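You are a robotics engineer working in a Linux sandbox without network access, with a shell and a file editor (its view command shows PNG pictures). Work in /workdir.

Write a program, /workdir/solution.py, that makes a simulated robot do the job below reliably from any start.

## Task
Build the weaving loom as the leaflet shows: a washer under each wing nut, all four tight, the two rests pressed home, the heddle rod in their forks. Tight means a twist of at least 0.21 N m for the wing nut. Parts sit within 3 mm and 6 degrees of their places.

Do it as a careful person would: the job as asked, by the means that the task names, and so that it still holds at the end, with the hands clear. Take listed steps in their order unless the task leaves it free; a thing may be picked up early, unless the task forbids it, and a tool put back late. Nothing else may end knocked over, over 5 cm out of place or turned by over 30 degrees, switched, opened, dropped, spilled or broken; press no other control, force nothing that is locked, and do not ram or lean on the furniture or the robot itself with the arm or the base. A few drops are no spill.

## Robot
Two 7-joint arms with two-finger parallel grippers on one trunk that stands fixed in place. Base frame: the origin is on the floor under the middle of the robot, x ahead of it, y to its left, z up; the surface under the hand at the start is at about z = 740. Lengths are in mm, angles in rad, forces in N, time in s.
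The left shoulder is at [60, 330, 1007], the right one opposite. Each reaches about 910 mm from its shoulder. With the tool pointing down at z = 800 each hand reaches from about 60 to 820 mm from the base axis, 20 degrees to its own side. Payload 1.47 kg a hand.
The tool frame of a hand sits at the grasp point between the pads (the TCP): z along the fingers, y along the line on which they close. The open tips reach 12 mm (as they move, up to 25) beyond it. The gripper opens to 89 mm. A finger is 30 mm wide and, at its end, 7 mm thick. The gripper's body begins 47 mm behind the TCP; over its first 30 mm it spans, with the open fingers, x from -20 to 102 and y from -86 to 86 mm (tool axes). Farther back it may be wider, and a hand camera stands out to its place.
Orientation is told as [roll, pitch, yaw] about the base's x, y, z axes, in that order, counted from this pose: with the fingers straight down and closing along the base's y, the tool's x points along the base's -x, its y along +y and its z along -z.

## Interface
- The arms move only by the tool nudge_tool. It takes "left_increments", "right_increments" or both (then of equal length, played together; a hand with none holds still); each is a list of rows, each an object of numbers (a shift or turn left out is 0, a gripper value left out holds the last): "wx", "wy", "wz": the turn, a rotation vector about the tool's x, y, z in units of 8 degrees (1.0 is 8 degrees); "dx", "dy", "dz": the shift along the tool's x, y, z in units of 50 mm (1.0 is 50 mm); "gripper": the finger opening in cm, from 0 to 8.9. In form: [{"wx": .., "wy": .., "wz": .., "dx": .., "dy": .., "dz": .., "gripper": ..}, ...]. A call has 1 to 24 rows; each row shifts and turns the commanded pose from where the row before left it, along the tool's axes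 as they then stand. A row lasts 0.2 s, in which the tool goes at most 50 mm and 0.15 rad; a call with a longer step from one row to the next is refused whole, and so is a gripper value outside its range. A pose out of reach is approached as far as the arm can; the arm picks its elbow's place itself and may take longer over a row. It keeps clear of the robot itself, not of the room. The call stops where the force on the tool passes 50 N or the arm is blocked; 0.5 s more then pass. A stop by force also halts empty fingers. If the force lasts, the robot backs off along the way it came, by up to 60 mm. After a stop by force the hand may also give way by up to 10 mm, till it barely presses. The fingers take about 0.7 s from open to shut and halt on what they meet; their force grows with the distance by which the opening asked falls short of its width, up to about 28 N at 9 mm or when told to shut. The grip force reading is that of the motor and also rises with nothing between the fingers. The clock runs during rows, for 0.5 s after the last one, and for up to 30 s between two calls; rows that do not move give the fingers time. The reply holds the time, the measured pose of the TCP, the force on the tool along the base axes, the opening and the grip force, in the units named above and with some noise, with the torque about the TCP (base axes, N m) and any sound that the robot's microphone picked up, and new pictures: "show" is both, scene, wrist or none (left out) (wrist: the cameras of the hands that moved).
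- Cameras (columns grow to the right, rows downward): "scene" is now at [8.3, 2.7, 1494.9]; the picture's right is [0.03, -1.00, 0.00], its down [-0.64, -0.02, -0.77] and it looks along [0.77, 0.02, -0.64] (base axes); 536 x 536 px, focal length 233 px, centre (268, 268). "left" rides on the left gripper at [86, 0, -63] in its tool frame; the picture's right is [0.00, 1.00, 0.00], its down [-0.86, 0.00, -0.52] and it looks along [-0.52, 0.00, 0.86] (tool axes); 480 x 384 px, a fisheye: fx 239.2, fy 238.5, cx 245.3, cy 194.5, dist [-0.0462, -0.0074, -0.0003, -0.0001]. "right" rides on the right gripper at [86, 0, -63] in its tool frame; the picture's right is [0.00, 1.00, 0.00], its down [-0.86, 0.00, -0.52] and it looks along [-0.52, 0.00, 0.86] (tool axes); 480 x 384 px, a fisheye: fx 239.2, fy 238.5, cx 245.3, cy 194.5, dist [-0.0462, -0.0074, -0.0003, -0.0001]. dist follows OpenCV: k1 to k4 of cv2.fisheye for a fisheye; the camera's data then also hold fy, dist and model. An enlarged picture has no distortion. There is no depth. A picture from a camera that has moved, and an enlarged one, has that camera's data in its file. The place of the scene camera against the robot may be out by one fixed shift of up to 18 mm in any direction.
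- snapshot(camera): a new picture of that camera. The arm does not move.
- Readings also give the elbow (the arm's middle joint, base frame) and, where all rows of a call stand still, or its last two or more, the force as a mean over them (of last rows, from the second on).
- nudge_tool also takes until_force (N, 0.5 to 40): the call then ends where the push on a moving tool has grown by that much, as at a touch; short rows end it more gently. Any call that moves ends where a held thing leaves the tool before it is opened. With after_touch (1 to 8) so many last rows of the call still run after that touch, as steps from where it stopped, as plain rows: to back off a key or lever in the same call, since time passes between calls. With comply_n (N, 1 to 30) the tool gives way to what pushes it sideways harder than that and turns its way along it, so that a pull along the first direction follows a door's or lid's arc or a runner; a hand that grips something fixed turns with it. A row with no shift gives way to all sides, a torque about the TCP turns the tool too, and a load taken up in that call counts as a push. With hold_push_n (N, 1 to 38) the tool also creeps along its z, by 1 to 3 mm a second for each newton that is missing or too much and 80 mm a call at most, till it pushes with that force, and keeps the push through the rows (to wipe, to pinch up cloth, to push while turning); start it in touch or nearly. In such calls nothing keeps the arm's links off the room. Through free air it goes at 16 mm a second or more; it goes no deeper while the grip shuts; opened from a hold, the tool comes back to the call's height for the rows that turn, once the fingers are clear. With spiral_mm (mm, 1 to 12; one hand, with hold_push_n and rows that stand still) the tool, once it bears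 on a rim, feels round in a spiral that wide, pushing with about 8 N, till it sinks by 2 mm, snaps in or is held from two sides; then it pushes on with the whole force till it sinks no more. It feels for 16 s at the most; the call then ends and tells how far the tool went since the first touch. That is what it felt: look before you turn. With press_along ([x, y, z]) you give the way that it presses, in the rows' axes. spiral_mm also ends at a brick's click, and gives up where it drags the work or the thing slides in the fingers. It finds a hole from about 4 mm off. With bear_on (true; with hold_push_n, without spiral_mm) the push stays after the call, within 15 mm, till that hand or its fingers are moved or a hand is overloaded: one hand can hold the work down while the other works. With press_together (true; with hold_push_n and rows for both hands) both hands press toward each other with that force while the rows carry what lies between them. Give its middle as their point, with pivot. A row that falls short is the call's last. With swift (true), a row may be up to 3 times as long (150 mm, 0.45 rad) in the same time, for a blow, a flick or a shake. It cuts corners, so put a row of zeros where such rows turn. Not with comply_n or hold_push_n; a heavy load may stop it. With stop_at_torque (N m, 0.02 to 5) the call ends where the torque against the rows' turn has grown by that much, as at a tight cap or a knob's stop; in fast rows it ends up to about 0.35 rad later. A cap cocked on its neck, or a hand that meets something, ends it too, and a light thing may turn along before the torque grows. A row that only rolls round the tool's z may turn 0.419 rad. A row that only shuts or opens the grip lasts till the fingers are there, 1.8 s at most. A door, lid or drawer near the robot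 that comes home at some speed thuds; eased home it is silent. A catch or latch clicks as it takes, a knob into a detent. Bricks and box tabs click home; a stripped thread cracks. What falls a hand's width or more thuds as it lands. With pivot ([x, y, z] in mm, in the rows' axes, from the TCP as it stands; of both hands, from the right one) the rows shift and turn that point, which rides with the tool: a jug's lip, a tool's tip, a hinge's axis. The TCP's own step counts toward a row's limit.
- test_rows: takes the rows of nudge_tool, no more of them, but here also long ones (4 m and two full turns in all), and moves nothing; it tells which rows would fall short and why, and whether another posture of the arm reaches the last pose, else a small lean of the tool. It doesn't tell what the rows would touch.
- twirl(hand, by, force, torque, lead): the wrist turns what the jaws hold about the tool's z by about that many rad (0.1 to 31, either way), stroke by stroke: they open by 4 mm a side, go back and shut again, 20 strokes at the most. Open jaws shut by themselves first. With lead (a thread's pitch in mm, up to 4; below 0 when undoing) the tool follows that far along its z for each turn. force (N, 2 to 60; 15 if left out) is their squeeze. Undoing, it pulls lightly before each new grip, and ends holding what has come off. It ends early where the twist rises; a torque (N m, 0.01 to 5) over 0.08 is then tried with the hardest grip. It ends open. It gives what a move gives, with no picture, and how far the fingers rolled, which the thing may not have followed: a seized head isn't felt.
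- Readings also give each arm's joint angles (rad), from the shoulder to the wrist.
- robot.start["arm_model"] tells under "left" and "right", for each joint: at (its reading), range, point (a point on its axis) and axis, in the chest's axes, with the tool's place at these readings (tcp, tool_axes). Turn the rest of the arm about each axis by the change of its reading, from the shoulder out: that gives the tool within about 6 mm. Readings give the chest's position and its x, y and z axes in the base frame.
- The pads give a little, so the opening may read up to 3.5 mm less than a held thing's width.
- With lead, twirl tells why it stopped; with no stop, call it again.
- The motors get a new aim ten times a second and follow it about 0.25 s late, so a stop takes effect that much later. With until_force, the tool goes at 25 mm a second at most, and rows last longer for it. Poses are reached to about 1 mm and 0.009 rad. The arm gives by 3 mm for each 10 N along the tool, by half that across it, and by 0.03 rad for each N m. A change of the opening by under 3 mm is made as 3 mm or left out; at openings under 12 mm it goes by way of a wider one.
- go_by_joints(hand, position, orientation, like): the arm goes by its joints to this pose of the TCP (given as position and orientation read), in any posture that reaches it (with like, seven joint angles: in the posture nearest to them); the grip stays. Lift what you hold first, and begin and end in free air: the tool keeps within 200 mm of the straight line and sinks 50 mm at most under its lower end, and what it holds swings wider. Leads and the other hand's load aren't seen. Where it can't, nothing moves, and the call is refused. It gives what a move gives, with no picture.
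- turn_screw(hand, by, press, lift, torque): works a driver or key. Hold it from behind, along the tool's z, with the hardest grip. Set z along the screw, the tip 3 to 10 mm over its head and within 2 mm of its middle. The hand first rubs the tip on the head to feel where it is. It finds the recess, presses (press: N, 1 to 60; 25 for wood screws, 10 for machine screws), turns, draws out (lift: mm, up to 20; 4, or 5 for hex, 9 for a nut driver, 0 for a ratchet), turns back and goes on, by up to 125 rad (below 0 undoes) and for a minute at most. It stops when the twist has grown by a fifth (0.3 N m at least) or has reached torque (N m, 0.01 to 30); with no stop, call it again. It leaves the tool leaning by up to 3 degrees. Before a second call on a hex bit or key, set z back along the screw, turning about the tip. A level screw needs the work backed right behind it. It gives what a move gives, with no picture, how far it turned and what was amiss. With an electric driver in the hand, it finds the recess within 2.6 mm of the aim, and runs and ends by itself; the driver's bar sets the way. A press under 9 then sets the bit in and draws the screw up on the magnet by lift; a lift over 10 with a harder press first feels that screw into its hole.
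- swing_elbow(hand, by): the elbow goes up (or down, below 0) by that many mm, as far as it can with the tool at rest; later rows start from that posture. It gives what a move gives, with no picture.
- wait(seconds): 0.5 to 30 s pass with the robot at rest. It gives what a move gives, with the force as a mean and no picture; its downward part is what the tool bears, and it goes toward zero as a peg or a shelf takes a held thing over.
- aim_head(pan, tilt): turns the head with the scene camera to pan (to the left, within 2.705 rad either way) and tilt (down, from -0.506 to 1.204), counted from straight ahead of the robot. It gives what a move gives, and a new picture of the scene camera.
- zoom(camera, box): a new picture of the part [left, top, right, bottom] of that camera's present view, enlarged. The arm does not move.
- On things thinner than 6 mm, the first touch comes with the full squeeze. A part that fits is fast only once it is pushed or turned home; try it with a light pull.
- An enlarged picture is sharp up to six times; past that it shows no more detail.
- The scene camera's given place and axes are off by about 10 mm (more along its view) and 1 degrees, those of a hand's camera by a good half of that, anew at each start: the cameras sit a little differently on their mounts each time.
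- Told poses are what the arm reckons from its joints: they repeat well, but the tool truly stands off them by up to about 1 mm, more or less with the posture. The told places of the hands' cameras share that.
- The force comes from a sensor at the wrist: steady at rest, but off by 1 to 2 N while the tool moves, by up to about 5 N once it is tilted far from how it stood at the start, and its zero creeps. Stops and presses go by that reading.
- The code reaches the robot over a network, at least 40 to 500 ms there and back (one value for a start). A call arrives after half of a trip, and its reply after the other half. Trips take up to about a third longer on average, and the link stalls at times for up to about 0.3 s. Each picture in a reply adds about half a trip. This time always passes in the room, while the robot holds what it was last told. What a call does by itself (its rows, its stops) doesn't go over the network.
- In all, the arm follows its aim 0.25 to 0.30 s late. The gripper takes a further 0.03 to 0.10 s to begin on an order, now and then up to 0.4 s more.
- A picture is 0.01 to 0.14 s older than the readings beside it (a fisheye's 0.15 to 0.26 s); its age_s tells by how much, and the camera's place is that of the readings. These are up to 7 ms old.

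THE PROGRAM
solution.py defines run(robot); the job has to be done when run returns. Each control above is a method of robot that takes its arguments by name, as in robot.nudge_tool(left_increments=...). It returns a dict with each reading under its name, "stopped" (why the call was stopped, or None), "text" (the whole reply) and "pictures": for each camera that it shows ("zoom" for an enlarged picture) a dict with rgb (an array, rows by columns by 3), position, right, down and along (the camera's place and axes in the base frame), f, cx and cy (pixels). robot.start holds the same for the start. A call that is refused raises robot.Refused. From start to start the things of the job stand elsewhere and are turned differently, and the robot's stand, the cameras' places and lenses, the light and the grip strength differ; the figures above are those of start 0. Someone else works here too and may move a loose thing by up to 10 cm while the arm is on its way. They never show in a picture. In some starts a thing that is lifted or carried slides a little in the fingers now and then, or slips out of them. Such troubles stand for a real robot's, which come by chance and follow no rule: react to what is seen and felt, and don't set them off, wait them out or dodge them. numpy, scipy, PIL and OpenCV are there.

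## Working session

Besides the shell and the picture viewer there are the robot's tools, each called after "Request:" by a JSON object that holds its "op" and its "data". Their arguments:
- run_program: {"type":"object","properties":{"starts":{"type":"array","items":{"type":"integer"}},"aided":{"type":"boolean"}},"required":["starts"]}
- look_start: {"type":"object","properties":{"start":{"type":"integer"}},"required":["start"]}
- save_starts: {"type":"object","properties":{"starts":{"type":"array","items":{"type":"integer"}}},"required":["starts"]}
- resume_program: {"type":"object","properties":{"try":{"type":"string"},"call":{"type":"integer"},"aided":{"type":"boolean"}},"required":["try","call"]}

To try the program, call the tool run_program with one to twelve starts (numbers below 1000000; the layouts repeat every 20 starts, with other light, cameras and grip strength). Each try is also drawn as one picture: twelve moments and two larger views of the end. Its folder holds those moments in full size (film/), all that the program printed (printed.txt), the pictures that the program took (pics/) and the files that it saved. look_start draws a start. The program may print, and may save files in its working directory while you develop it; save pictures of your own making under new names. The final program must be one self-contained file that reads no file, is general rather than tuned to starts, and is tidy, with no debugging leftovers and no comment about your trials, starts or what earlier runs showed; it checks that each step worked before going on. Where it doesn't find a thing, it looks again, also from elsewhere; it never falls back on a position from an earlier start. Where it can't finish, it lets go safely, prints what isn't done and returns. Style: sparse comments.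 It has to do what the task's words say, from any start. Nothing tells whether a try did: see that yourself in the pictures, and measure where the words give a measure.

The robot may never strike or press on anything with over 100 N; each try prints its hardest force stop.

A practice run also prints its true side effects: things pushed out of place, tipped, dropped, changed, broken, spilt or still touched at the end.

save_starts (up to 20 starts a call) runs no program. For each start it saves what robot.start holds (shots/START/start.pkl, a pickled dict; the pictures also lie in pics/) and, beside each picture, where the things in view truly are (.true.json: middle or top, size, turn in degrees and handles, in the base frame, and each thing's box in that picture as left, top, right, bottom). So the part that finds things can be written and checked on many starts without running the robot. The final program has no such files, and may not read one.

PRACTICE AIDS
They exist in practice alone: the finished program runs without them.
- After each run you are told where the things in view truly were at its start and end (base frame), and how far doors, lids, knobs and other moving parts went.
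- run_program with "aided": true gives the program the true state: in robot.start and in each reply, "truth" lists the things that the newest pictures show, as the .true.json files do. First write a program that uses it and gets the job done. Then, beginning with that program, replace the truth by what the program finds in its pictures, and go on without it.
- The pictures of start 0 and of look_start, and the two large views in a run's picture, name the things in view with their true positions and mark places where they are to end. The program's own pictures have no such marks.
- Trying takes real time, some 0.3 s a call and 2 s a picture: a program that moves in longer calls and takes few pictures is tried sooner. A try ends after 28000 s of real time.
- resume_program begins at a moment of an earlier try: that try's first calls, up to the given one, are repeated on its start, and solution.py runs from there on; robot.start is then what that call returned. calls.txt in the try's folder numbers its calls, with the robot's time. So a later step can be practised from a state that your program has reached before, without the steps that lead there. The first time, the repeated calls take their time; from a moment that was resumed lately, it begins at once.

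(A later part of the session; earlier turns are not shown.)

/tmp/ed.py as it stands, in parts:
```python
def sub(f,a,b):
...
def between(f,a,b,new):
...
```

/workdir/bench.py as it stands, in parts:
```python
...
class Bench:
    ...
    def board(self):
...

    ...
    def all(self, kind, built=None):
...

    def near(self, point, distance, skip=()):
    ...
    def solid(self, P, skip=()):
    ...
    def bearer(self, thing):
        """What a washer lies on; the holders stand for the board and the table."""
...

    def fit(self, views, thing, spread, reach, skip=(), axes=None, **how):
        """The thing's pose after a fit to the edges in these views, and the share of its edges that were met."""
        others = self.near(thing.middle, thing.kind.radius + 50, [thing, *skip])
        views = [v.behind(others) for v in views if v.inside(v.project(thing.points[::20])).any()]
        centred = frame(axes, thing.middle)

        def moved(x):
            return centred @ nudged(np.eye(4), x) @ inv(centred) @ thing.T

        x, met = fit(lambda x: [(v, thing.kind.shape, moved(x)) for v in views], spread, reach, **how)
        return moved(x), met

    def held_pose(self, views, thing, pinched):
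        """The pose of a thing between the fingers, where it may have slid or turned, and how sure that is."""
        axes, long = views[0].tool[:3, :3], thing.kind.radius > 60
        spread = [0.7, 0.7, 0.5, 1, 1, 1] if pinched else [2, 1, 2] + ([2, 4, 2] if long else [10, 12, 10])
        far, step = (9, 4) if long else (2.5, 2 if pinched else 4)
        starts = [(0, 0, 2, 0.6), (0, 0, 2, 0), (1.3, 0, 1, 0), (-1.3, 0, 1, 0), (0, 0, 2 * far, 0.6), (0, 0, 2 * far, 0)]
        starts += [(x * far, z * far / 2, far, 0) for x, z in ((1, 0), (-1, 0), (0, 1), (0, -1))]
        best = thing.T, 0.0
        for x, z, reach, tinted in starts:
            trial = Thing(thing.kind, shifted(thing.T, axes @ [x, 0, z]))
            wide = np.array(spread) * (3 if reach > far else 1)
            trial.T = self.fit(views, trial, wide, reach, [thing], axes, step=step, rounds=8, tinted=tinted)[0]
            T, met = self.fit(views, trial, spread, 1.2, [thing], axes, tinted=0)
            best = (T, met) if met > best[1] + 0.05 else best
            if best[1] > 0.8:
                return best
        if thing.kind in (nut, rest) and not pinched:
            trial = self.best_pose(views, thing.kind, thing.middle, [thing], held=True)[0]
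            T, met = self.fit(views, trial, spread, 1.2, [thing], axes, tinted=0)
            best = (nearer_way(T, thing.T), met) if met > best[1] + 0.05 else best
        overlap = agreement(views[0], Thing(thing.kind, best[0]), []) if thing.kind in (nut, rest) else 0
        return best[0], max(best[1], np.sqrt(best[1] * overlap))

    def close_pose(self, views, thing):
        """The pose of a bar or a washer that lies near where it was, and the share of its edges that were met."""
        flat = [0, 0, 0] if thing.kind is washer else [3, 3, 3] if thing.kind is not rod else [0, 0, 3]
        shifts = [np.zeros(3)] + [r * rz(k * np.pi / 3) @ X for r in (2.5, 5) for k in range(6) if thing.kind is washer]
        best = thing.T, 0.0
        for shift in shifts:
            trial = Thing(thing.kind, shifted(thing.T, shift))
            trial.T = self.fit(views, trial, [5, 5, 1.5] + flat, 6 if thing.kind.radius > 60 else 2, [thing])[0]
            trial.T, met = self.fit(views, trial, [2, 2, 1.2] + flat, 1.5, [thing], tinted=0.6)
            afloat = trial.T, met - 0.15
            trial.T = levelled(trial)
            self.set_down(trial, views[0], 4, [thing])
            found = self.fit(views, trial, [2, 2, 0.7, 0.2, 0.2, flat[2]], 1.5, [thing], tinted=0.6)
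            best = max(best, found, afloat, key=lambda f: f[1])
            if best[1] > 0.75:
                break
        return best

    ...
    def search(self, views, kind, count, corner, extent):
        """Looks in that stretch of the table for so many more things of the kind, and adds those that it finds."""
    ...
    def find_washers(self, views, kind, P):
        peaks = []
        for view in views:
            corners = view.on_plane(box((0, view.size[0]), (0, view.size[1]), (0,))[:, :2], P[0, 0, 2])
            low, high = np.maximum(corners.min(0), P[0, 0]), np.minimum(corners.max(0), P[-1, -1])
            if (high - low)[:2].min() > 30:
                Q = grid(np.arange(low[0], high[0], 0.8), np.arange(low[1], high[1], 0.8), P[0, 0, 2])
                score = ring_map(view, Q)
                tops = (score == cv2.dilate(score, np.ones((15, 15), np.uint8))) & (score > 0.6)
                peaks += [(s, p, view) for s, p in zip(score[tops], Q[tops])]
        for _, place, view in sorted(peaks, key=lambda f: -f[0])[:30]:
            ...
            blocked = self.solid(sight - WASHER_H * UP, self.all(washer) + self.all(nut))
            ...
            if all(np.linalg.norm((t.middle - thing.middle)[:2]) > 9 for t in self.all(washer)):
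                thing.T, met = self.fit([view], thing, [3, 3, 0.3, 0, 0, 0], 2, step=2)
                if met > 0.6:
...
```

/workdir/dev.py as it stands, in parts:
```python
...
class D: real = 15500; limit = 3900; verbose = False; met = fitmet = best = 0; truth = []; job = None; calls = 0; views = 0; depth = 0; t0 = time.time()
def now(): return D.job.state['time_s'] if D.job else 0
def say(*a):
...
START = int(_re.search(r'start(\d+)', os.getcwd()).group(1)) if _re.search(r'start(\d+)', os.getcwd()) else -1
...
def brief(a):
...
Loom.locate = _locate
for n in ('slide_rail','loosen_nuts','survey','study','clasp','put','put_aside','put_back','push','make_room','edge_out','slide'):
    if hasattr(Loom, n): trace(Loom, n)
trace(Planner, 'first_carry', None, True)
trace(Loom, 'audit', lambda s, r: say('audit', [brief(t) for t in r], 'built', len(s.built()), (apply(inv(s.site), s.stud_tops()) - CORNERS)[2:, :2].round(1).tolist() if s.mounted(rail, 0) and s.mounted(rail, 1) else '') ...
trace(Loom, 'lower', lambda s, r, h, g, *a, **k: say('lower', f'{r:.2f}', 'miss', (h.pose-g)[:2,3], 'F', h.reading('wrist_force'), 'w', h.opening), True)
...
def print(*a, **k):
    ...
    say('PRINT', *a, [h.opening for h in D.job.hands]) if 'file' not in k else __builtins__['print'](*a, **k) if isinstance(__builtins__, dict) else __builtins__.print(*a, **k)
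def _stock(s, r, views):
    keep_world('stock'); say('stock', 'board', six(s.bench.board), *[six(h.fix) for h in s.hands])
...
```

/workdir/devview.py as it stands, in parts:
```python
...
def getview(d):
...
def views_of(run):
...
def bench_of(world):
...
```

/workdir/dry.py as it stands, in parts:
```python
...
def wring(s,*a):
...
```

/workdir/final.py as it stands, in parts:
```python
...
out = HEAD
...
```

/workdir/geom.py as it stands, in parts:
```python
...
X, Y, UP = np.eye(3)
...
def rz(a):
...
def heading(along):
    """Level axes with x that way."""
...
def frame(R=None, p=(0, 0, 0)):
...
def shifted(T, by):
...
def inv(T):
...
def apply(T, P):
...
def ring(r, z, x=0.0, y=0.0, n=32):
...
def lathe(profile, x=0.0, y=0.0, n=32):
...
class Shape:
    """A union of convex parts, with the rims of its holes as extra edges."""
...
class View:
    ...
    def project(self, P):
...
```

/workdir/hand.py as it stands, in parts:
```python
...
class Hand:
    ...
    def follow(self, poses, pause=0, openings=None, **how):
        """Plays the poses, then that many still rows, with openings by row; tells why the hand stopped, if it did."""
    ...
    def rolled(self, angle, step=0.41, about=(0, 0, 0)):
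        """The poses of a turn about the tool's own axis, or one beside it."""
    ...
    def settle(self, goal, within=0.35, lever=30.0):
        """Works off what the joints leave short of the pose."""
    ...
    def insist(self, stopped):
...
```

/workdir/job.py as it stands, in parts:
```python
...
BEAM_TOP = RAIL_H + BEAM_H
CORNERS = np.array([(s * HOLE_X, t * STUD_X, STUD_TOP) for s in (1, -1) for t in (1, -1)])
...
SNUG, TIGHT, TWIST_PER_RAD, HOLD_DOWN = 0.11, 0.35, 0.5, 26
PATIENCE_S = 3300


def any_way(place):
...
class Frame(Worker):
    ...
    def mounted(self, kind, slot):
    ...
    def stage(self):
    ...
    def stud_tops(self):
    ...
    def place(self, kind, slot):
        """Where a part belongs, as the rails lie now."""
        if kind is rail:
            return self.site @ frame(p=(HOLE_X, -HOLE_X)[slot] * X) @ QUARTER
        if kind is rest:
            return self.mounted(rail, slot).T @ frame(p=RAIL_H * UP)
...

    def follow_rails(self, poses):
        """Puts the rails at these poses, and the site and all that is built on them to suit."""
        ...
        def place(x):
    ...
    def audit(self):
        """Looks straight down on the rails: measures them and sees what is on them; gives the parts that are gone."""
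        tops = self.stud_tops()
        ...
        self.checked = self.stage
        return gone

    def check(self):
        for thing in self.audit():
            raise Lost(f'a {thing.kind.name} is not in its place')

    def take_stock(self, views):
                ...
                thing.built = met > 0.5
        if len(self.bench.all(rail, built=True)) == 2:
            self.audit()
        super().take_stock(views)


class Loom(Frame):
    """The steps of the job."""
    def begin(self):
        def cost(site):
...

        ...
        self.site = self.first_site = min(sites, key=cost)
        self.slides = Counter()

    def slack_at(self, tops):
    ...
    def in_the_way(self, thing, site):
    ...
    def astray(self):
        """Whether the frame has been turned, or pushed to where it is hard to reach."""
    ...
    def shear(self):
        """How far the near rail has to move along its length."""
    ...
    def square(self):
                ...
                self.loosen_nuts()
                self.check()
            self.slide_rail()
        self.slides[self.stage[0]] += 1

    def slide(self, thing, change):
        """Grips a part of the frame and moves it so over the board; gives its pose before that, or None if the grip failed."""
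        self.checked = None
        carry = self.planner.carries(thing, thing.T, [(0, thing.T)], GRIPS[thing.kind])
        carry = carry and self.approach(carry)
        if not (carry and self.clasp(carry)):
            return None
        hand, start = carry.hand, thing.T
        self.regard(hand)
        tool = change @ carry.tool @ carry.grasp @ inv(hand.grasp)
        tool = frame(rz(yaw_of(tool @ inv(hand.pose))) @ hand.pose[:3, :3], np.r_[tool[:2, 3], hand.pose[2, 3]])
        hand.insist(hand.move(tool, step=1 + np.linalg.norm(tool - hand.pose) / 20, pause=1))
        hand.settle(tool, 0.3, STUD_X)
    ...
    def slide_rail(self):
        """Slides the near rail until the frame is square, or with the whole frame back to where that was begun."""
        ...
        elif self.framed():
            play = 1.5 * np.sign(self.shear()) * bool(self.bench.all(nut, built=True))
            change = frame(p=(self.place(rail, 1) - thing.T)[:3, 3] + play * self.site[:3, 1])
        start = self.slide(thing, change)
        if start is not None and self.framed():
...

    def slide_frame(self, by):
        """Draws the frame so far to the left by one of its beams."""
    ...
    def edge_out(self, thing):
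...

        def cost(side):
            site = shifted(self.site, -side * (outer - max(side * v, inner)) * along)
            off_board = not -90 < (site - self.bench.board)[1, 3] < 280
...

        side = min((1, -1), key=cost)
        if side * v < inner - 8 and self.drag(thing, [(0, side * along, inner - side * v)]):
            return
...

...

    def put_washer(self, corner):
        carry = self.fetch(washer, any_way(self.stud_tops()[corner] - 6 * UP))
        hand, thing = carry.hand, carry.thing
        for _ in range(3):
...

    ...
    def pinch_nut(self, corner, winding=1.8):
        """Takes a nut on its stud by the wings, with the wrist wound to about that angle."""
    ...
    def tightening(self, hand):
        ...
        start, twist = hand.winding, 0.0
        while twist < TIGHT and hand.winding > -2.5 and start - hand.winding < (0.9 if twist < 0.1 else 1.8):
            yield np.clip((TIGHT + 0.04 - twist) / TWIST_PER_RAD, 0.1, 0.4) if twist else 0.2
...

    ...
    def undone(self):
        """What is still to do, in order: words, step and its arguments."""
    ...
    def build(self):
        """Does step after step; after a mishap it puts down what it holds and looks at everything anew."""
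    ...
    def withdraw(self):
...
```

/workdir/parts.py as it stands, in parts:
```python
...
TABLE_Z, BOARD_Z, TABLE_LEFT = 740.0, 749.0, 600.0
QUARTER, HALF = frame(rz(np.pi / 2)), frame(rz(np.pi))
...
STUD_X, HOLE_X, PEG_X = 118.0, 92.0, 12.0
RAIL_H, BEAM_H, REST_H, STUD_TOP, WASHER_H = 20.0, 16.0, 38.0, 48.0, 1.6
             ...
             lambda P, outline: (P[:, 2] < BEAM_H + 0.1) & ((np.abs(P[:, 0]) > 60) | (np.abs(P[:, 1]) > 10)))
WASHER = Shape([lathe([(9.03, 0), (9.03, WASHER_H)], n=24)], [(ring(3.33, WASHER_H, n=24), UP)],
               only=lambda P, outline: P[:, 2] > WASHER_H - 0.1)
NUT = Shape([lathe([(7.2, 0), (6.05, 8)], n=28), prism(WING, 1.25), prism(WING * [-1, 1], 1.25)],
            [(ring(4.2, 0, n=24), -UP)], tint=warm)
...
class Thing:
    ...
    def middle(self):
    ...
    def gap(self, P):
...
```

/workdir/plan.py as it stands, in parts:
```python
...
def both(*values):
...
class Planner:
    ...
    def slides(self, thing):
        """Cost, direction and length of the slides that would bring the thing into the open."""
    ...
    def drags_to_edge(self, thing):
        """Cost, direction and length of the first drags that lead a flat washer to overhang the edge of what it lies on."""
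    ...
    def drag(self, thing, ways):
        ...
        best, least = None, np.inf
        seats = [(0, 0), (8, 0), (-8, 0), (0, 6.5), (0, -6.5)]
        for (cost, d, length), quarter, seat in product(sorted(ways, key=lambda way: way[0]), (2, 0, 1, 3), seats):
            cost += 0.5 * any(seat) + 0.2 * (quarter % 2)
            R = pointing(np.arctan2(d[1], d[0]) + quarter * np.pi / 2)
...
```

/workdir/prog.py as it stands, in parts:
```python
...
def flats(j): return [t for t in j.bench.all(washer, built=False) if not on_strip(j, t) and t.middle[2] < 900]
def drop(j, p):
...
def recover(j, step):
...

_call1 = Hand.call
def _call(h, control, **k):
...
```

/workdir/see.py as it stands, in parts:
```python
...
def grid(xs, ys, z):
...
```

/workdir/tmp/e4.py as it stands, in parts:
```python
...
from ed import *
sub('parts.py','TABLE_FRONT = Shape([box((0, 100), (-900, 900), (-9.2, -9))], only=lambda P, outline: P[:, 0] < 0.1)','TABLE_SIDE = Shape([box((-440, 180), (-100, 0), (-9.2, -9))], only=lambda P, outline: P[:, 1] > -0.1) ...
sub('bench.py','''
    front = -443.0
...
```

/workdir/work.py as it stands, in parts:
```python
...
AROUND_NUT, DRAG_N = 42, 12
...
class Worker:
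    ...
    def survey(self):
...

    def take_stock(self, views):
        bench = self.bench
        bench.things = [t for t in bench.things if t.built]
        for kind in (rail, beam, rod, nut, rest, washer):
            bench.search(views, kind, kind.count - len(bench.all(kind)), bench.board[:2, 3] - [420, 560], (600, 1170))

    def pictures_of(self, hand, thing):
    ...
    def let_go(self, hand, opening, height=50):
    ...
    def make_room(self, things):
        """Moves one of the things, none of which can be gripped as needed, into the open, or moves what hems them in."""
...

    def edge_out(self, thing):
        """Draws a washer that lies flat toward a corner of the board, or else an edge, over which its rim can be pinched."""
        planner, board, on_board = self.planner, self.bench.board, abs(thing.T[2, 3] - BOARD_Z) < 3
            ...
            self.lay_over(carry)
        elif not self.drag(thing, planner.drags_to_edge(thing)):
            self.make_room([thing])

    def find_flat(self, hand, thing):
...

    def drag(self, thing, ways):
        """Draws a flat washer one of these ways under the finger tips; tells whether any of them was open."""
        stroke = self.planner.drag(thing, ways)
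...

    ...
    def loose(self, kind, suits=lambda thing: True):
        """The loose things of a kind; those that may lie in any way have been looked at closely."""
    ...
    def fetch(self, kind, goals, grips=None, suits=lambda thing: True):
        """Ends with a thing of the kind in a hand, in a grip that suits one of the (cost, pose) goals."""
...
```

```bash
cd /workdir && cat > t_cw.py <<'EOF'
from devview import *
import re, glob
top=lambda P, outline: P[:, 2] > WASHER_H - 0.1
for run in sorted(glob.glob(sys.argv[1])):
    L=open(run+'/dev.log').read().split('\n')
    ids=[int(m.group(1)) for l in L for m in [re.search(r'inspect v(\d+) . <washer',l)] if m][:5]
    if not ids: continue
    V,W=views_of(run); out=[]
    for i in ids:
        d=V[i]; v=getview(d); b=bench_of(d['world'])
        t=min(b.all(washer,False),key=lambda t:np.linalg.norm(v.project(t.middle)-np.array(v.size)/2))
        R=[]
        for only in (None,top):
            WASHER.only=only; T,met=b.close_pose([v],t); R.append((T[:3,3],met))
        dd=R[1][0]-R[0][0]
        out.append(f'[z{R[0][0][2]:.0f} m{R[0][1]:.2f}/{R[1][1]:.2f} d{np.linalg.norm(dd[:2]):.1f},{dd[2]:.1f}]')
    print(run[-3:],' '.join(out),flush=True)
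EOF
(timeout 200 python3 t_cw.py 'runs/029_start2*' > tmp/cw1.txt 2>&1 &) ; timeout 200 python3 t_cw.py 'runs/03[13]_start*' > tmp/cw2.txt 2>&1; sleep 3; cat tmp/cw1.txt tmp/cw2.txt
```

```text
261 [z758 m0.86/1.00 d0.0,-0.0] [z757 m0.86/1.00 d0.0,0.1] [z758 m0.85/1.00 d0.0,0.0] [z758 m0.85/1.00 d0.0,0.1] [z762 m0.02/0.02 d0.5,-0.0]
263 [z757 m0.82/1.00 d0.0,0.0] [z757 m0.82/1.00 d0.0,0.0] [z757 m0.81/1.00 d0.0,0.1] [z757 m0.81/0.99 d0.0,0.1]
264 [z757 m0.85/1.00 d0.0,0.0] [z757 m0.87/1.00 d0.0,0.0] [z757 m0.86/1.00 d0.0,0.0] [z757 m0.86/1.00 d0.0,-0.0]
266 [z758 m0.81/1.00 d0.0,0.0] [z756 m0.86/1.00 d0.0,0.0] [z756 m0.92/1.00 d0.0,0.0] [z756 m0.84/1.00 d0.0,0.0]
267 [z758 m0.83/1.00 d0.0,0.0] [z758 m0.84/1.00 d0.0,-0.0] [z758 m0.90/1.00 d0.0,0.0] [z756 m0.90/1.00 d0.0,0.1]
268 [z756 m0.82/1.00 d0.0,0.0] [z757 m0.84/1.00 d0.0,0.0] [z757 m0.86/1.00 d0.0,-0.0] [z757 m0.87/1.00 d0.0,-0.0]
269 [z757 m0.82/1.00 d0.0,0.0] [z757 m0.82/1.00 d0.0,0.0] [z757 m0.83/1.00 d0.0,-0.1] [z757 m0.83/1.00 d0.0,0.0]
271 [z756 m0.83/1.00 d0.0,0.0] [z757 m0.90/1.00 d0.0,0.0] [z757 m0.82/0.98 d0.1,0.2] [z757 m0.84/1.00 d0.0,0.0]
274 [z757 m0.86/1.00 d0.0,0.0] [z757 m0.86/1.00 d0.0,0.0] [z757 m0.86/1.00 d0.0,0.0] [z757 m0.85/1.00 d0.0,-0.0]
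277 [z757 m0.88/1.00 d0.0,0.0] [z757 m0.86/1.00 d0.1,-0.1] [z757 m0.87/1.00 d0.0,0.0] [z757 m0.90/1.00 d0.0,0.0]
278 [z758 m0.84/1.00 d0.1,-0.1] [z758 m0.83/1.00 d0.1,-0.1] [z756 m0.75/0.94 d0.4,1.0] [z757 m0.84/1.00 d0.0,0.0]
940 [z758 m0.90/1.00 d0.0,-0.0] [z757 m0.84/1.00 d0.0,0.0] [z757 m0.87/1.00 d0.0,-0.0] [z757 m0.88/1.00 d0.0,-0.0] [z750 m0.78/0.96 d0.0,0.0]
941 [z758 m0.85/1.00 d0.0,0.1] [z770 m0.71/0.93 d0.0,0.0] [z769 m0.08/0.05 d7.2,-0.1] [z756 m0.83/1.00 d0.1,0.1]
942 [z757 m0.84/1.00 d0.0,-0.0] [z749 m0.83/1.00 d0.0,-0.0] [z757 m0.88/1.00 d0.0,0.0] [z757 m0.93/1.00 d0.0,0.0]
943 [z757 m0.83/1.00 d0.0,0.1] [z770 m0.24/0.29 d0.2,0.3] [z757 m0.83/1.00 d0.0,0.0]
944 [z757 m0.86/1.00 d0.0,-0.0] [z769 m0.79/0.98 d0.0,0.0] [z757 m0.85/1.00 d0.0,0.0] [z758 m0.82/1.00 d0.0,-0.0]
945 [z756 m0.94/1.00 d0.0,0.1] [z757 m0.83/1.00 d0.0,0.1] [z748 m0.89/0.98 d0.0,0.0] [z749 m0.06/0.08 d0.1,0.0]
946 [z757 m0.88/1.00 d0.0,-0.0] [z758 m0.86/1.00 d0.0,0.0]
947 [z758 m0.84/1.00 d0.0,-0.0] [z757 m0.83/1.00 d0.0,0.0] [z750 m0.76/0.86 d0.0,0.0] [z749 m0.83/0.88 d0.0,0.0] [z750 m0.74/0.85 d0.0,0.0]
948 [z757 m0.82/1.00 d0.1,-0.1] [z757 m0.82/1.00 d0.0,0.0]
950 [z757 m0.94/1.00 d0.0,-0.0] [z758 m0.93/1.00 d0.0,-0.1] [z749 m0.80/1.00 d0.0,0.0] [z757 m0.91/1.00 d0.0,0.0]
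951 [z756 m0.89/1.00 d0.0,0.0] [z749 m0.77/0.82 d0.0,0.0] [z756 m0.83/1.00 d0.0,0.1]
952 [z757 m0.83/1.00 d0.0,0.0] [z749 m0.88/1.00 d0.0,0.0] [z756 m0.84/1.00 d0.0,0.1] [z757 m0.82/1.00 d0.0,0.0] [z757 m0.81/1.00 d0.0,0.0]
953 [z757 m0.86/1.00 d0.0,0.0] [z749 m0.86/0.98 d0.0,0.0] [z757 m0.87/1.00 d0.0,-0.1] [z757 m0.81/1.00 d0.0,0.0] [z750 m0.81/0.94 d0.0,0.0]
954 [z757 m0.82/1.00 d0.0,-0.0] [z769 m0.75/0.87 d0.0,-0.0] [z769 m0.75/0.87 d0.0,-0.0] [z757 m0.83/1.00 d0.0,0.0] [z757 m0.89/1.00 d0.1,0.0]
955 [z757 m0.84/1.00 d0.0,0.0] [z740 m0.70/0.91 d0.0,0.0] [z740 m0.73/0.93 d0.0,0.0] [z740 m0.70/0.90 d0.0,0.0] [z740 m0.71/0.88 d0.0,0.0]
956 [z757 m0.86/1.00 d0.0,-0.0] [z749 m0.91/0.97 d0.0,0.0] [z750 m0.91/0.98 d0.0,-0.0] [z758 m0.83/1.00 d0.1,-0.1]
957 [z757 m0.84/1.00 d0.0,0.0] [z749 m0.87/0.96 d0.0,-0.0] [z749 m0.86/0.95 d0.0,-0.0] [z749 m0.85/0.93 d0.0,-0.0]
958 [z757 m0.82/1.00 d0.0,0.0] [z749 m0.57/0.76 d0.0,-0.0] [z757 m0.82/1.00 d0.0,-0.0] [z756 m0.80/1.00 d0.0,0.1]
959 [z757 m0.86/1.00 d0.0,0.0] [z785 m0.87/1.00 d0.0,0.0]
```

```bash
cd /workdir && cat ed.py && cat > tmp/e1.py <<'EOF'
from ed import *
sub('parts.py', '''WASHER = Shape([lathe([(9.03, 0), (9.03, WASHER_H)], n=24)], [(ring(3.33, WASHER_H, n=24), UP)],
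               only=lambda P, outline: P[:, 2] > WASHER_H - 0.1)
''', '''WASHER, WASHER_FACE = (Shape([lathe([(9.03, 0), (9.03, WASHER_H)], n=24)], [(ring(3.33, WASHER_H, n=24), UP)], only=only)
                       for only in (None, lambda P, outline: P[:, 2] > WASHER_H - 0.1))
''')
sub('bench.py', 'def fit(self, views, thing, spread, reach, skip=(), axes=None, **how):', 'def fit(self, views, thing, spread, reach, skip=(), axes=None, shape=None, **how):')
sub('bench.py', '[(v, thing.kind.shape, moved(x)) for v in views]', '[(v, shape or thing.kind.shape, moved(x)) for v in views]')
sub('bench.py', '''        best = thing.T, 0.0
        for shift in shifts:
''', '''        best, shape = (thing.T, 0.0), WASHER_FACE if thing.kind is washer else None
        for shift in shifts:
''')
sub('bench.py', '6 if thing.kind.radius > 60 else 2, [thing])[0]', '6 if thing.kind.radius > 60 else 2, [thing], shape=shape)[0]')
sub('bench.py', '[2, 2, 1.2] + flat, 1.5, [thing], tinted=0.6)', '[2, 2, 1.2] + flat, 1.5, [thing], shape=shape, tinted=0.6)')
sub('bench.py', '0.2, 0.2, flat[2]], 1.5, [thing], tinted=0.6)', '0.2, 0.2, flat[2]], 1.5, [thing], shape=shape, tinted=0.6)')
sub('bench.py', '[3, 3, 0.3, 0, 0, 0], 2, step=2)', '[3, 3, 0.3, 0, 0, 0], 2, shape=WASHER_FACE, step=2)')

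sub('plan.py', '''    def drag(self, thing, ways):
''', '''    def drags_off(self, thing):
        """Cost, direction and length of the drags that tip a flat washer off the part it lies on, toward a bare place."""
        steps, others = np.arange(0, 40, 0.5), self.bench.near(thing.middle, 120, [thing])
        for k in range(16):
            d = heading(self.bench.bearer(thing).T[:3, 0]) @ rz(k * np.pi / 8) @ X
            borne = self.bench.solid(thing.middle - 2.5 * UP + steps[:, None] * d, [thing])
            edge = steps[borne.argmin()]
            lane = thing.middle + grid(np.arange(2, edge + 12, 2.0), np.linspace(-7, 7, 7), 1).reshape(-1, 3) @ heading(d).T
            landing = np.r_[(thing.middle + (edge + 20) * d)[:2], BOARD_Z + 1]
            if not borne.all() and not self.bench.solid(lane, [thing]).any():
                yield edge / 30 - min([t.gap(landing)[0] for t in others] + [20]) / 10, d, edge + 7

    def drag(self, thing, ways):
''')
sub('plan.py', '''        seats = [(0, 0), (8, 0), (-8, 0), (0, 6.5), (0, -6.5)]
''', '''        seats = [(x, 0) for x in both(8, 12)] + [(0, y) for y in both(6.5, 9)[1:]]
''')
sub('plan.py', 'cost += 0.5 * any(seat) + 0.2 * (quarter % 2)', 'cost += np.abs(np.divide(seat, (16, 13))).sum() ** 2 * 2 + 0.2 * (quarter % 2)')
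sub('work.py', '''        elif not self.drag(thing, planner.drags_to_edge(thing)):
            self.make_room([thing])
''', '''        elif not (self.drag(thing, planner.drags_to_edge(thing)) or thing.middle[2] > BOARD_Z + 5 and self.drag(thing, planner.drags_off(thing))):
            self.make_room([thing])
''')

sub('job.py', '''PATIENCE_S = 3300
''', '''PATIENCE_S = 3300
LEAD = 4.0  # screwing on the first nut draws the near rail to the right, so it is laid this much to the left
''')
sub('job.py', '''            return self.site @ frame(p=(HOLE_X, -HOLE_X)[slot] * X) @ QUARTER
''', '''            lead = 0 if self.bench.all(nut, built=True) else LEAD
            return self.site @ frame(p=[(HOLE_X, 0, 0), (-HOLE_X, lead, 0)][slot]) @ QUARTER
''')
sub('job.py', 'measures them and sees what is on them; gives the parts that are gone."""', 'measures them and sees what is on them; gives the parts that are gone, and the views."""')
sub('job.py', '''        return gone

    def check(self):
        for thing in self.audit():
''', '''        return gone, views

    def check(self):
        for thing in self.audit()[0]:
''')
sub('job.py', '''        if len(self.bench.all(rail, built=True)) == 2:
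            self.audit()
        super().take_stock(views)
''', '''        close = self.audit()[1] if len(self.bench.all(rail, built=True)) == 2 else []
        super().take_stock(views, close)
''')
sub('work.py', '''    def take_stock(self, views):
        bench = self.bench
        bench.things = [t for t in bench.things if t.built]
        for kind in (rail, beam, rod, nut, rest, washer):
            bench.search(views, kind, kind.count - len(bench.all(kind)), bench.board[:2, 3] - [420, 560], (600, 1170))
''', '''    def take_stock(self, views, close=()):
        """Looks for all loose things in these views, and for washers still missing in the close ones too."""
        bench = self.bench
        bench.things = [t for t in bench.things if t.built]
        for kind, seen in [(kind, views) for kind in (rail, beam, rod, nut, rest, washer)] + [(washer, close)]:
            bench.search(seen, kind, kind.count - len(bench.all(kind)), bench.board[:2, 3] - [420, 560], (600, 1170))
''')
sub('job.py', '''        self.slides = Counter()
''', '''        self.slides, self.misses = Counter(), 0
''')
sub('job.py', '''                self.check()
            self.slide_rail()
        self.slides[self.stage[0]] += 1
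''', '''                self.check()
            self.draw_by_nut() if self.mounted(nut, 0) and not self.astray() else self.slide_rail()
        self.slides[self.stage[0]] += 1

    def draw_by_nut(self):
        """Squares the frame by drawing the far rail along by its first wing nut, which is eased meanwhile."""
        self.checked, by = None, -self.shear() * self.site[:3, 1]
        hand = self.pinch_nut(0, 0.3)
        hand.wring(HOLD_DOWN, (-0.5,))
        start = hand.pose
        hand.insist(hand.shift(by, step=0.8, pause=1))
        hand.settle(shifted(start, by))
        hand.follow(hand.rolled(0.4, 0.2))
        self.let_go(hand, AROUND_NUT, 30)
        self.follow_rails([shifted(self.mounted(rail, 0).T, by), self.mounted(rail, 1).T])
''')
sub('job.py', '''            play = 1.5 * np.sign(self.shear()) * bool(self.bench.all(nut, built=True))
            change = frame(p=(self.place(rail, 1) - thing.T)[:3, 3] + play * self.site[:3, 1])
''', '''            change = frame(p=(self.place(rail, 1) - thing.T)[:3, 3])
''')
sub('job.py', '(0.9 if twist < 0.1 else 1.8)', '(1.3 if twist < 0.1 else 2.2)')
between('job.py', '''        def cost(side):
            site = shifted(self.site, -side''', '''        if side * v < inner - 8''', '''        side = min((1, -1), key=lambda s: self.slide_cost(-s * (outer - max(s * v, inner)), thing) - s * v / 60)
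''')
sub('job.py', '''    def edge_out(self, thing):
        """Where the frame''', '''    def slide_cost(self, by, skip=None):
        """A cost for where the frame ends if it is drawn so far to the left."""
        site = shifted(self.site, by * self.site[:3, 1])
        off_board = not -90 < (site - self.bench.board)[1, 3] < 280
        blocking = sum(self.in_the_way(t, site) for t in self.bench.things if t is not skip)
        return 9 * off_board + blocking + max(10 - self.slack_at(apply(site, CORNERS)), 0) / 10

    def edge_out(self, thing):
        """Where the frame''')
sub('job.py', '''    def put_washer(self, corner):
        carry = self.fetch(washer, any_way(self.stud_tops()[corner] - 6 * UP))
''', '''    def fetch_washer(self, corner):
        """Takes a washer, a stray one on the frame first; as one that stays unseen may lie under a beam, the frame is then moved."""
        strays = self.loose(washer, lambda t: t.middle[2] > BOARD_Z + RAIL_H - 3)
        try:
            carry = self.fetch(washer, any_way(self.stud_tops()[corner] - 6 * UP), suits=lambda t: t in strays or not strays)
        except Lost:
            self.misses += 1
            if self.misses % 4 == 0 and not self.busy[0].load:
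                self.slide_frame(min((45, -45), key=self.slide_cost))
            raise
        self.misses = 0
        return carry

    def put_washer(self, corner):
        carry = self.fetch_washer(corner)
''')
sub('dev.py', "say('audit', [brief(t) for t in r],", "say('audit', [brief(t) for t in r[0]],")
sub('dev.py', 'def _stock(s, r, views):', 'def _stock(s, r, views, *a):')
sub('dev.py', "'edge_out','slide'):", "'edge_out','slide','draw_by_nut','slide_frame'):")
EOF
PYTHONPATH=. python3 tmp/e1.py && grep -n "def edge_out" -A16 job.py && grep -n "class Lost\|class Trouble\|class Refusal\|MISHAPS =" -A1 *.py | grep -v "solution\|bak" | head -20; sed -n 1,60p dry.py
```

```text
def sub(f,a,b):
    s=open(f).read(); assert s.count(a)==1,(f,a,s.count(a)); open(f,'w').write(s.replace(a,b))
def between(f,a,b,new):
    s=open(f).read(); i=s.index(a); j=s.index(b,i) if b else len(s); open(f,'w').write(s[:i]+new+s[j:])
340:    def edge_out(self, thing):
341-        """Where the frame hems the washer in, draws that up to a beam and slides the frame over it."""
342-        u, v, z = apply(inv(self.site), thing.middle)
343-        if not self.framed() or z > 8 or abs(u) > HOLE_X or abs(v) > STUD_X + 26:
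344-            return super().edge_out(thing)
345-        along, inner, outer = self.site[:3, 1], STUD_X - 34, STUD_X + 38
346-
347-        side = min((1, -1), key=lambda s: self.slide_cost(-s * (outer - max(s * v, inner)), thing) - s * v / 60)
348-        if side * v < inner - 8 and self.drag(thing, [(0, side * along, inner - side * v)]):
349-            return
350-        self.slide_frame(-side * (outer - side * v))
351-        thing.studied = False
352-        self.check()
353-
354-    def sight_stud(self, hand, corner, last):
355-        """Measures a stud from two sides, turning the wrist in between and at last to that angle, and then the load."""
356-        top, views = self.stud_tops()[corner], []
geom.py:10:class Trouble(Exception):
geom.py-11-    pass
--
geom.py:14:class Lost(Trouble):
geom.py-15-    pass
--
geom.py:18:class Refusal(Trouble):
geom.py-19-    pass
--
geom.py:22:MISHAPS = Trouble, ValueError, IndexError, cv2.error
geom.py-23-
--
--
--
--
import os,sys,pickle,json,time
os.makedirs('tmp/dry',exist_ok=True); src=open('solution.py').read(); root=os.getcwd(); os.chdir('tmp/dry'); exec(compile(src,root+'/solution.py','exec')); os.chdir(root)
def truths(n):
    out=[]
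    for m in [n%20]+[k for k in (20,21,40,1007) if k%20==n%20]:
      for cam in ('scene','right','left'):
        for a in json.load(open(f'shots/{m}/pics/000_{cam}.true.json'))['things']:
            if not any(b['name']==a['name'] and np.linalg.norm(np.subtract(a['centre'],b['centre']))<6 for b in out): out.append(a)
    return out
def true_world(n):
    tr=truths(n); r=[a for a in tr if a['name']=='heddle rod'][0]
    b=Bench.__new__(Bench); b.brink=599.; b.holders=Thing(holders,frame(p=[r['centre'][0]+10,r['centre'][1]+187,749.]),True); b.things=[b.holders]
    for a in tr:
        k={'loom rail':rail,'warp beam':beam,'heddle rod':rod,'wing nut':nut,'heddle rest':rest}.get(a['name'])
        if k:
            R=rz(np.radians(a['yaw']+180))@turn([-np.radians(a['tilt']),0,0]); R=np.eye(3) if k is rod else R; t=Thing(k,frame(R,a['centre']-R@k.middle))
            h=b.height_over_support(t,())
            if abs(h)<1.5: t.T=lifted(t.T,-h)
            b.things.append(t)
    b.things+=[Thing(washer,b.board@frame(p=[x,STRIP_Y,8])) for x in (-120,-60,0,60)]
    if n<10 and os.path.exists(f'runs/016_start12{n}/state_studied.pkl'):
        b.things=[t for t in b.things if t.kind is not nut]+[Thing(nut,T) for k,T,*_ in pickle.load(open(f'runs/016_start12{n}/state_studied.pkl','rb'))['things'] if k=='wing nut']
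    for x in (-150,105,50):
        if len(b.all(nut))<4: b.things.append(Thing(nut,Planner(b,[]).laid(nut,LYING[nut],apply(b.board,[x,-300,0]))))
    return b
class Fake:
    class Refused(Exception): pass
    def __init__(s,n):
        s.start=pickle.load(open(f'shots/{n}/start.pkl','rb')); s.st=dict(s.start); s.t=0; s.strokes=0; s.twist=0; s.worst=99
        s.arm={h:Arm(s.start['arm_model'][h],s.start['chest position']) for h in ('left','right')}
        s.q={h:np.array(s.st[h+'_joint angles']) for h in s.arm}; s.aim={h:s.arm[h].forward(s.q[h])[0] for h in s.arm}
        for h in s.arm: s.tell(h)
        s.start=dict(s.st)
    def tell(s,h,stopped=None,text=''):
        T=s.arm[h].forward(s.q[h])[0]
        s.st.update({h+'_position':T[:3,3],h+'_orientation':Rot.from_matrix(T[:3,:3]@DOWN).as_euler('xyz'),h+'_joint angles':s.q[h],h+'_ft_torque':[0,0,s.twist],'time_s':s.t,'stopped':stopped,'text':text})
        return dict(s.st)
    def check(s,h):
        if D.job and D.job.bench:
            c,r=s.arm[h].balls(s.q[h]); low=c[:,2]-r<SWING_Z
            if low.any():
                g=min([(t.gap(c[low])-r[low]).min() for t in D.job.bench.things if t is not D.job.hands[h=='right'].load]+[(c[:,2]-r-D.job.bench.ground(c)).min()])
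                if g<3: say('ARM NEAR',round(g))
    def nudge_tool(s,**k):
        h='left' if 'left_increments' in k else 'right'; rows=k[h+'_increments']; text=''; stopped=None; s.t+=0.8
        assert 1<=len(rows)<=24
        for r in rows:
            d=np.array([r.get(a,0) for a in ('dx','dy','dz')])*50; w=np.array([r.get(a,0) for a in ('wx','wy','wz')])*np.radians(8); s.t+=0.2
            if np.linalg.norm(d)>50 or np.linalg.norm(w)>(0.419 if not d.any() and not w[:2].any() else 0.15): raise s.Refused(f'long row {r}')
            s.aim[h]=s.aim[h]@frame(turn(w),d); q=s.arm[h].solve(s.aim[h],s.q[h])
            if q is None: text='out of reach '+str(s.q[h].round(1)); s.aim[h]=s.arm[h].forward(s.q[h])[0]; break
            s.q[h]=q
            if getattr(D,'bearing',0): s.twist+=0.5*w[2]
            if 'gripper' in r:
                o=r['gripper']*10; s.twist=0; s.t+=0.6
                if getattr(D,'width',0) and o<D.width: o=D.width
                s.st[h+'_gripper_width']=o
        s.check(h)
        if k.get('hold_push_n')==20: text='heard: snap'
        if 'stop_at_torque' in k and abs(w[2])<0.15: stopped='torque'
```

```bash
cd /workdir && python3 - <<'EOF'
from ed import *
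sub('job.py', '''STUD_X + 38

        side = min(''', '''STUD_X + 38
        side = min(''')
s=open('prog.py').read()
head=s[:s.index('PLANS = ')]
tail=s[s.index('_call1 = Hand.call'):]
open('prog_flat.py','w').write(s)
open('prog.py','w').write(head+'''
_undone0 = Loom.undone
D.cycles = []; D.stop = None
def cycle(j):
    by = D.cycles.pop(0); say('STEP cycle', by); j.slides.clear()
    j.shear = lambda: by
    try: j.draw_by_nut()
    finally: del j.shear
def _undone(s):
    for item in _undone0(s):
        if item[0] == 'tighten wing nut 1' and D.cycles and time.time() - D.t0 < D.until: yield 'cycle %d' % len(D.cycles), cycle, s
        if D.stop and item[0].startswith(D.stop): return
        yield item
Loom.undone = _undone
LOBES = [[(0, 13, 0), (3, 0, 12.5), (1, -12, 4), (2, 9, -9)], [(3, 9, 9), (1, 0, -12.5), (2, 13, 3), (0, -9, 9)], 'under']

def main(robot):
    mode = int(os.environ.get('W', START)); D.real = 4500; D.until = 3650
    j = Loom(robot); real = 'Fake' not in str(getattr(robot, 'robot', robot))
    if mode < 960:
        if mode >= 0: D.cycles, D.stop = [4, -4] if mode % 2 else [-4, 4], 'screw on wing nut 2'
        j.build(); j.withdraw()
        return sys.stdout.write('left: ' + ', '.join(w for w, *_ in j.undone())[:200])
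    D.stop = 'put on washer'; j.build(); D.stop = 'screw on'
    plan = LOBES[mode % 3]
    if plan == 'under':
        side = 1 if j.slide_cost(40) <= j.slide_cost(-40) else -1
        recover(j, lambda: drop(j, apply(j.site, [10, side * (STUD_X + 40), 0])))
        if real: j.survey()
        flat = flats(j); say('FLATS', *[apply(inv(j.site), t.middle).round() for t in flat])
        j.slide_frame(apply(inv(j.site), flat[0].middle)[1] - side * STUD_X if flat else side * 40)
        if real: j.survey()
        j.build(); return sys.stdout.write('left: ' + ', '.join(w for w, *_ in j.undone())[:200])
    for corner, u, v in plan:
        top = j.stud_tops()[corner]
        p = top + j.site[:3, :3] @ [u * np.sign(CORNERS[corner, 0]), v * np.sign(CORNERS[corner, 1]), BEAM_TOP - STUD_TOP]
        say('SCENE', corner, u, v, recover(j, lambda: drop(j, p) and None))
        if real: j.survey()
        say('FLATS', *[apply(inv(j.site), t.middle).round() for t in flats(j)])
        out = recover(j, lambda: j.put_washer(corner))
        say('RESULT', corner, u, v, out); sys.stdout.write(f'{corner} {u} {v} {out} at {now():.0f}; ')

'''+tail)
EOF
./mk.sh; sed -n 60,140p dry.py; (W=300 timeout 100 python3 dry.py "[10]" &  W=960 timeout 100 python3 dry.py "[1]"; wait)
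```

```text
        if 'stop_at_torque' in k and abs(w[2])<0.15: stopped='torque'
        return s.tell(h,stopped,text)
    def go_by_joints(s,hand,position,orientation,like):
        a,b=s.q[hand],np.array(like); p=np.array([s.arm[hand].forward(q)[0][:3,3] for q in np.linspace(a,b,30)])
        t=np.clip((p-p[0])@(p[-1]-p[0])/max((p[-1]-p[0])@(p[-1]-p[0]),1e-6),0,1); dev=np.linalg.norm(p-p[0]-t[:,None]*(p[-1]-p[0]),axis=1).max()
        if dev>190 or min(p[0,2],p[-1,2])-p[:,2].min()>45: say('REFUSED',dev); raise s.Refused('far')
        for q in np.linspace(a,b,8): s.q[hand]=q; s.check(hand)
        s.aim[hand]=s.arm[hand].forward(b)[0]; s.t+=1.5+np.abs(a-b).max()*1.2; D.jumps=getattr(D,'jumps',0)+1; return s.tell(hand)
def blank(h,*a):
    v=copy(h.lens); v.tool=h.pose; v.T=h.pose@h.mount; return v
Hand.zoom=blank
Bench.fit=lambda s,views,thing,*a,**k:(thing.T,1.0)
def bp(s,views,kind,middle,skip=(),guesses=(),held=False,**k):
    guess=guesses[0]
    t=Thing(kind,guess)
    if kind is nut and not held and guess[2,2]>0.68: t.T=D.job.planner.laid(nut,rz(yaw_of(guess)),t.middle)
    return t,1.0
Bench.best_pose=bp
Bench.search=lambda s,views,kind,n,*a:(s.things.extend(D.group),D.group)[1]
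_st=Loom.study
def study(s,thing):
    D.group=[t for t in s.bench.all(thing.kind,built=False) if not t.studied and np.linalg.norm(t.middle-thing.middle)<2*thing.kind.radius]; _st(s,thing)
Loom.study=study
def fit(place,spread,*a,**k): place(np.zeros(len(spread))); return np.zeros(len(spread))+1e-9,1.0
def agreement(*a): return 1.0
Bench.held_pose=lambda s,views,thing,p:(thing.T,1.0)
def gauge(s,views,kind,slot):
    t=s.mounted(kind,slot); return t and t.T
Loom.gauge=gauge
_ga=Loom.grip_anew
def grip_anew(s,*a):
    D.width=2.5
    try: return _ga(s,*a)
    finally: D.width=0
Loom.grip_anew=grip_anew
_be=Hand.wring
def wring(s,*a):
    D.bearing=1; s.in_air[2]=-a[0]
    try: return _be(s,*a)
    finally: D.bearing=0; s.in_air[2]=0
Hand.wring=wring
_cl=Loom.clasp
def clasp(s,c):
    D.width=c.grip.width
    try: return _cl(s,c)
    finally: D.width=0
Loom.clasp=clasp
Loom.survey=lambda s:None
_pf=Loom.push
def push(s,t,*a):
    T=t.T; _pf(s,t,*a); say('pushed',brief(t),(t.T-T)[:2,3].round())
    if t.kind in LYING: t.T=s.planner.laid(t.kind,rz(yaw_of(t.T))@LYING[t.kind],t.middle)
Loom.push=push
Loom.find_flat=lambda s,h,t: (setattr(t,'studied',True), say('flat',t.middle.round(1)))
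_sv=save
def save(k):
    os.chdir('tmp/dry'); _sv(0); os.chdir(root)
def refine(v,s,T,*a,**k): return T,1.0
def prepare(s): s.bench=true_world(D.n); s.planner=Planner(s.bench,s.hands); s.busy=list(s.hands); [setattr(h,'aim',h.pose) for h in s.hands]
Loom.prepare=prepare
if __name__=='__main__':
  for n in eval(sys.argv[1]):
    D.n=n; D.jumps=0; _LOG=open(f'tmp/dry/{n}.log','w'); t=time.process_time(); f=Fake(n)
    try: main(f)
    except Exception: sys.stdout.write(traceback.format_exc()[-900:])
    L=open(f'tmp/dry/{n}.log').read()
    sys.stdout.write(f"\n{n}: t {f.t:.0f} cpu {time.process_time()-t:.0f} jumps {D.jumps} "+' '.join(f'{w}:{L.count(w)}' for w in ('clasp','pushed','put_aside','PRINT','REFUSED','ARM NEAR','out of reach') if L.count(w)))
left: 
10: t 708 cpu 13 jumps 50 clasp:10 PRINT:10 13 0 ok at 250; 3 0 12.5 ok at 364; 1 -12 4 ok at 487; 2 9 -9 ok at 596; 
1: t 596 cpu 54 jumps 41 clasp:16
```

```bash
cd /workdir && grep -E "STEP|draw_by|audit" tmp/dry/10.log | cut -c1-110 | tail -28; grep -E "SCENE|FLATS|RESULT|rub|flat |clasp|edge_out|slide" tmp/dry/1.log | cut -c1-130 | tail -50; (W=961 timeout 200 python3 dry.py "[2]" &  W=962 timeout 200 python3 dry.py "[3]"; wait)
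```

```text
 272.6 #0 audit [] built 8 [[0.0, 2.5], [0.0, 2.5]]
 272.6 #0 STEP start_nut 0 r10
 330.0 #0 STEP start_nut 0 r13
 442.2 #0 STEP check r13
 456.0 #0 audit [] built 9 [[0.0, 2.5], [0.0, 2.5]]
 456.0 #0 STEP square r13
 456.0 #0 draw_by_nut
 483.2 #0 STEP check r13
 497.0 #0 audit [] built 9 [[0.0, -0.0], [-0.0, -0.0]]
 497.0 #0 STEP cycle -4
 497.0 #0 draw_by_nut
 524.6 #0 STEP check r13
 538.3 #0 audit [] built 9 [[0.0, -4.0], [0.0, -4.0]]
 538.3 #0 STEP square r13
 538.3 #0 draw_by_nut
 565.9 #0 STEP check r13
 579.7 #0 audit [] built 9 [[0.0, -0.0], [-0.0, -0.0]]
 579.7 #0 STEP cycle 4
 579.7 #0 draw_by_nut
 607.3 #0 STEP check r13
 621.0 #0 audit [] built 9 [[0.0, 4.0], [0.0, 4.0]]
 621.0 #0 STEP square r14
 621.0 #0 draw_by_nut
 648.5 #0 STEP check r14
 662.2 #0 audit [] built 9 [[0.0, -0.0], [-0.0, -0.0]]
 662.2 #0 STEP screw_on 0 r14
 688.0 #0 STEP check r14
 702.6 #0 audit [] built 9 [[0.0, -0.0], [-0.0, -0.0]]
  11.9 #0 clasp <[505. 141. 773.] right c0.2 w32+14 p0/r0->p0 [492. 204. 749.]>
  45.7 #0 clasp <[700. 263. 773.] left c0.3 w32+14 p0/r0->p0 [676. 202. 749.]>
  89.8 #0 clasp <[609. 435. 761.] left c0.2 w30+14 p0/r0->p0 [584. 321. 769.]>
 117.8 #0 clasp <[701. 524. 761.] left c0.2 w30+14 p0/r0->p0 [584.  85. 769.]>
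 148.8 #0 clasp <[520. -75. 757.] left c0.2 w18+14 p0/r0->p0 [689. 318. 793.]>
 170.3 #0 SCENE 0 13 0 ok
 170.3 #0 FLATS [105. 118.  37.]
 175.1 #0 flat [689.1 318.  785.8]
 175.1 #0 edge_out <washer [689.1 318.  785. ] yaw 0.0 tilt 0.0>
 195.0 #0  rub l [695.6 317.8 808.8] [ 0.4 13.5  0. ] [0.0, 0.0, 0.0]z-8.5 [0.0, 0.0, 0.0]z-17.0 [0.0, 0.0, 0.0]z-25.3 [0.0, 0.0, 
 198.8 #0  flat [689.5 331.5 785.8]
 198.8 #0 edge_out <washer [689.5 331.5 785. ] yaw 88.3 tilt 0.0>
 200.8 #0  clasp <[690. 332. 785.] left c6.0 w16+16 p0/r0->p0 [519. -75. 757.]>
 225.9 #0 clasp <[519. -75. 757.] left c0.5 w18+14 p-0/r0->p-0 [676. 318. 791.]>
 249.8 #0 RESULT 0 13 0 ok
 260.5 #0 clasp <[638. -75. 757.] right c0.2 w18+14 p0/r0->p0 [492.  75. 793.]>
 280.7 #0 SCENE 3 0 12.5 ok
 280.7 #0 FLATS [ -92. -125.   37.]
 287.1 #0 flat [492.1  75.  785.8]
 287.1 #0 edge_out <washer [492.1  75.  785. ] yaw 0.0 tilt 0.0>
 306.4 #0  rub r [491.8  63.  808.8] [-0.  -1.3  0. ] [0.0, 0.0, 0.0]z-7.2 [0.0, 0.0, 0.0]z-14.3 [0.0, 0.0, 0.0]z-21.3 [0.0, 0.0, 
 310.2 #0  flat [492.1  73.7 785.8]
 310.2 #0 edge_out <washer [492.1  73.7 785. ] yaw -91.7 tilt 0.0>
 312.2 #0  clasp <[492.  73. 785.] right c5.8 w16+16 p0/r0->p0 [519. -75. 757.]>
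 338.0 #0 clasp <[520. -75. 757.] right c0.4 w18+14 p0/r0->p-0 [492.  88. 791.]>
 364.5 #0 RESULT 3 0 12.5 ok
 376.9 #0 clasp <[578. -75. 757.] left c0.3 w18+14 p0/r0->p0 [664.  78. 793.]>
 399.1 #0 SCENE 1 -12 4 ok
 399.1 #0 FLATS [  80. -122.   37.]
 406.6 #0 flat [664.   78.  785.8]
 406.6 #0 edge_out <washer [664.  78. 785.] yaw 0.0 tilt 0.0>
 426.4 #0  rub l [655.   78.3 808.8] [-0.3 -9.5  0. ] [0.0, 0.0, 0.0]z-8.8 [0.0, 0.0, 0.0]z-17.5 [0.0, 0.0, 0.0]z-26.1 [0.0, 0.0, 
 430.2 #0  flat [663.7  68.5 785.8]
 430.2 #0 edge_out <washer [663.7  68.5 785. ] yaw -91.7 tilt 0.0>
 432.2 #0  clasp <[664.  68. 785.] left c6.0 w16+16 p0/r0->p0 [519. -75. 757.]>
 462.9 #0 clasp <[519. -75. 757.] left c0.5 w18+14 p0/r0->p-0 [676.  82. 791.]>
 486.6 #0 RESULT 1 -12 4 ok
 491.7 #0 clasp <[700. -75. 757.] left c1.9 w18+14 p-22/r0->p-22 [483. 315. 793.]>
 514.1 #0 SCENE 2 9 -9 ok
 514.1 #0 FLATS [-101.  114.   37.]
 519.4 #0 flat [483.1 314.5 785.8]
 519.4 #0 edge_out <washer [483.1 314.5 785. ] yaw 0.0 tilt 0.0>
 537.0 #0  rub l [482.8 302.5 808.8] [-0.1 -4.5  0. ] [0.0, 0.0, 0.0]z-3.8 [0.0, 0.0, 0.0]z-7.5 [0.0, 0.0, 0.0]z-11.2 [0.0, 0.0, 0
 540.8 #0  flat [483.  310.  785.8]
 540.8 #0 edge_out <washer [483. 310. 785.] yaw -91.7 tilt 0.0>
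 542.8 #0  clasp <[483. 309. 785.] left c6.0 w16+16 p0/r0->p0 [519. -75. 757.]>
 571.7 #0 clasp <[519. -75. 757.] left c0.5 w18+14 p0/r0->p-0 [492. 324. 791.]>
 595.9 #0 RESULT 2 9 -9 ok
left: 
3: t 453 cpu 16 jumps 27 clasp:113 9 9 ok at 242; 1 0 -12.5 ok at 355; 2 13 3 ok at 462; 0 -9 9 ok at 569; 
2: t 569 cpu 59 jumps 37 clasp:16
```

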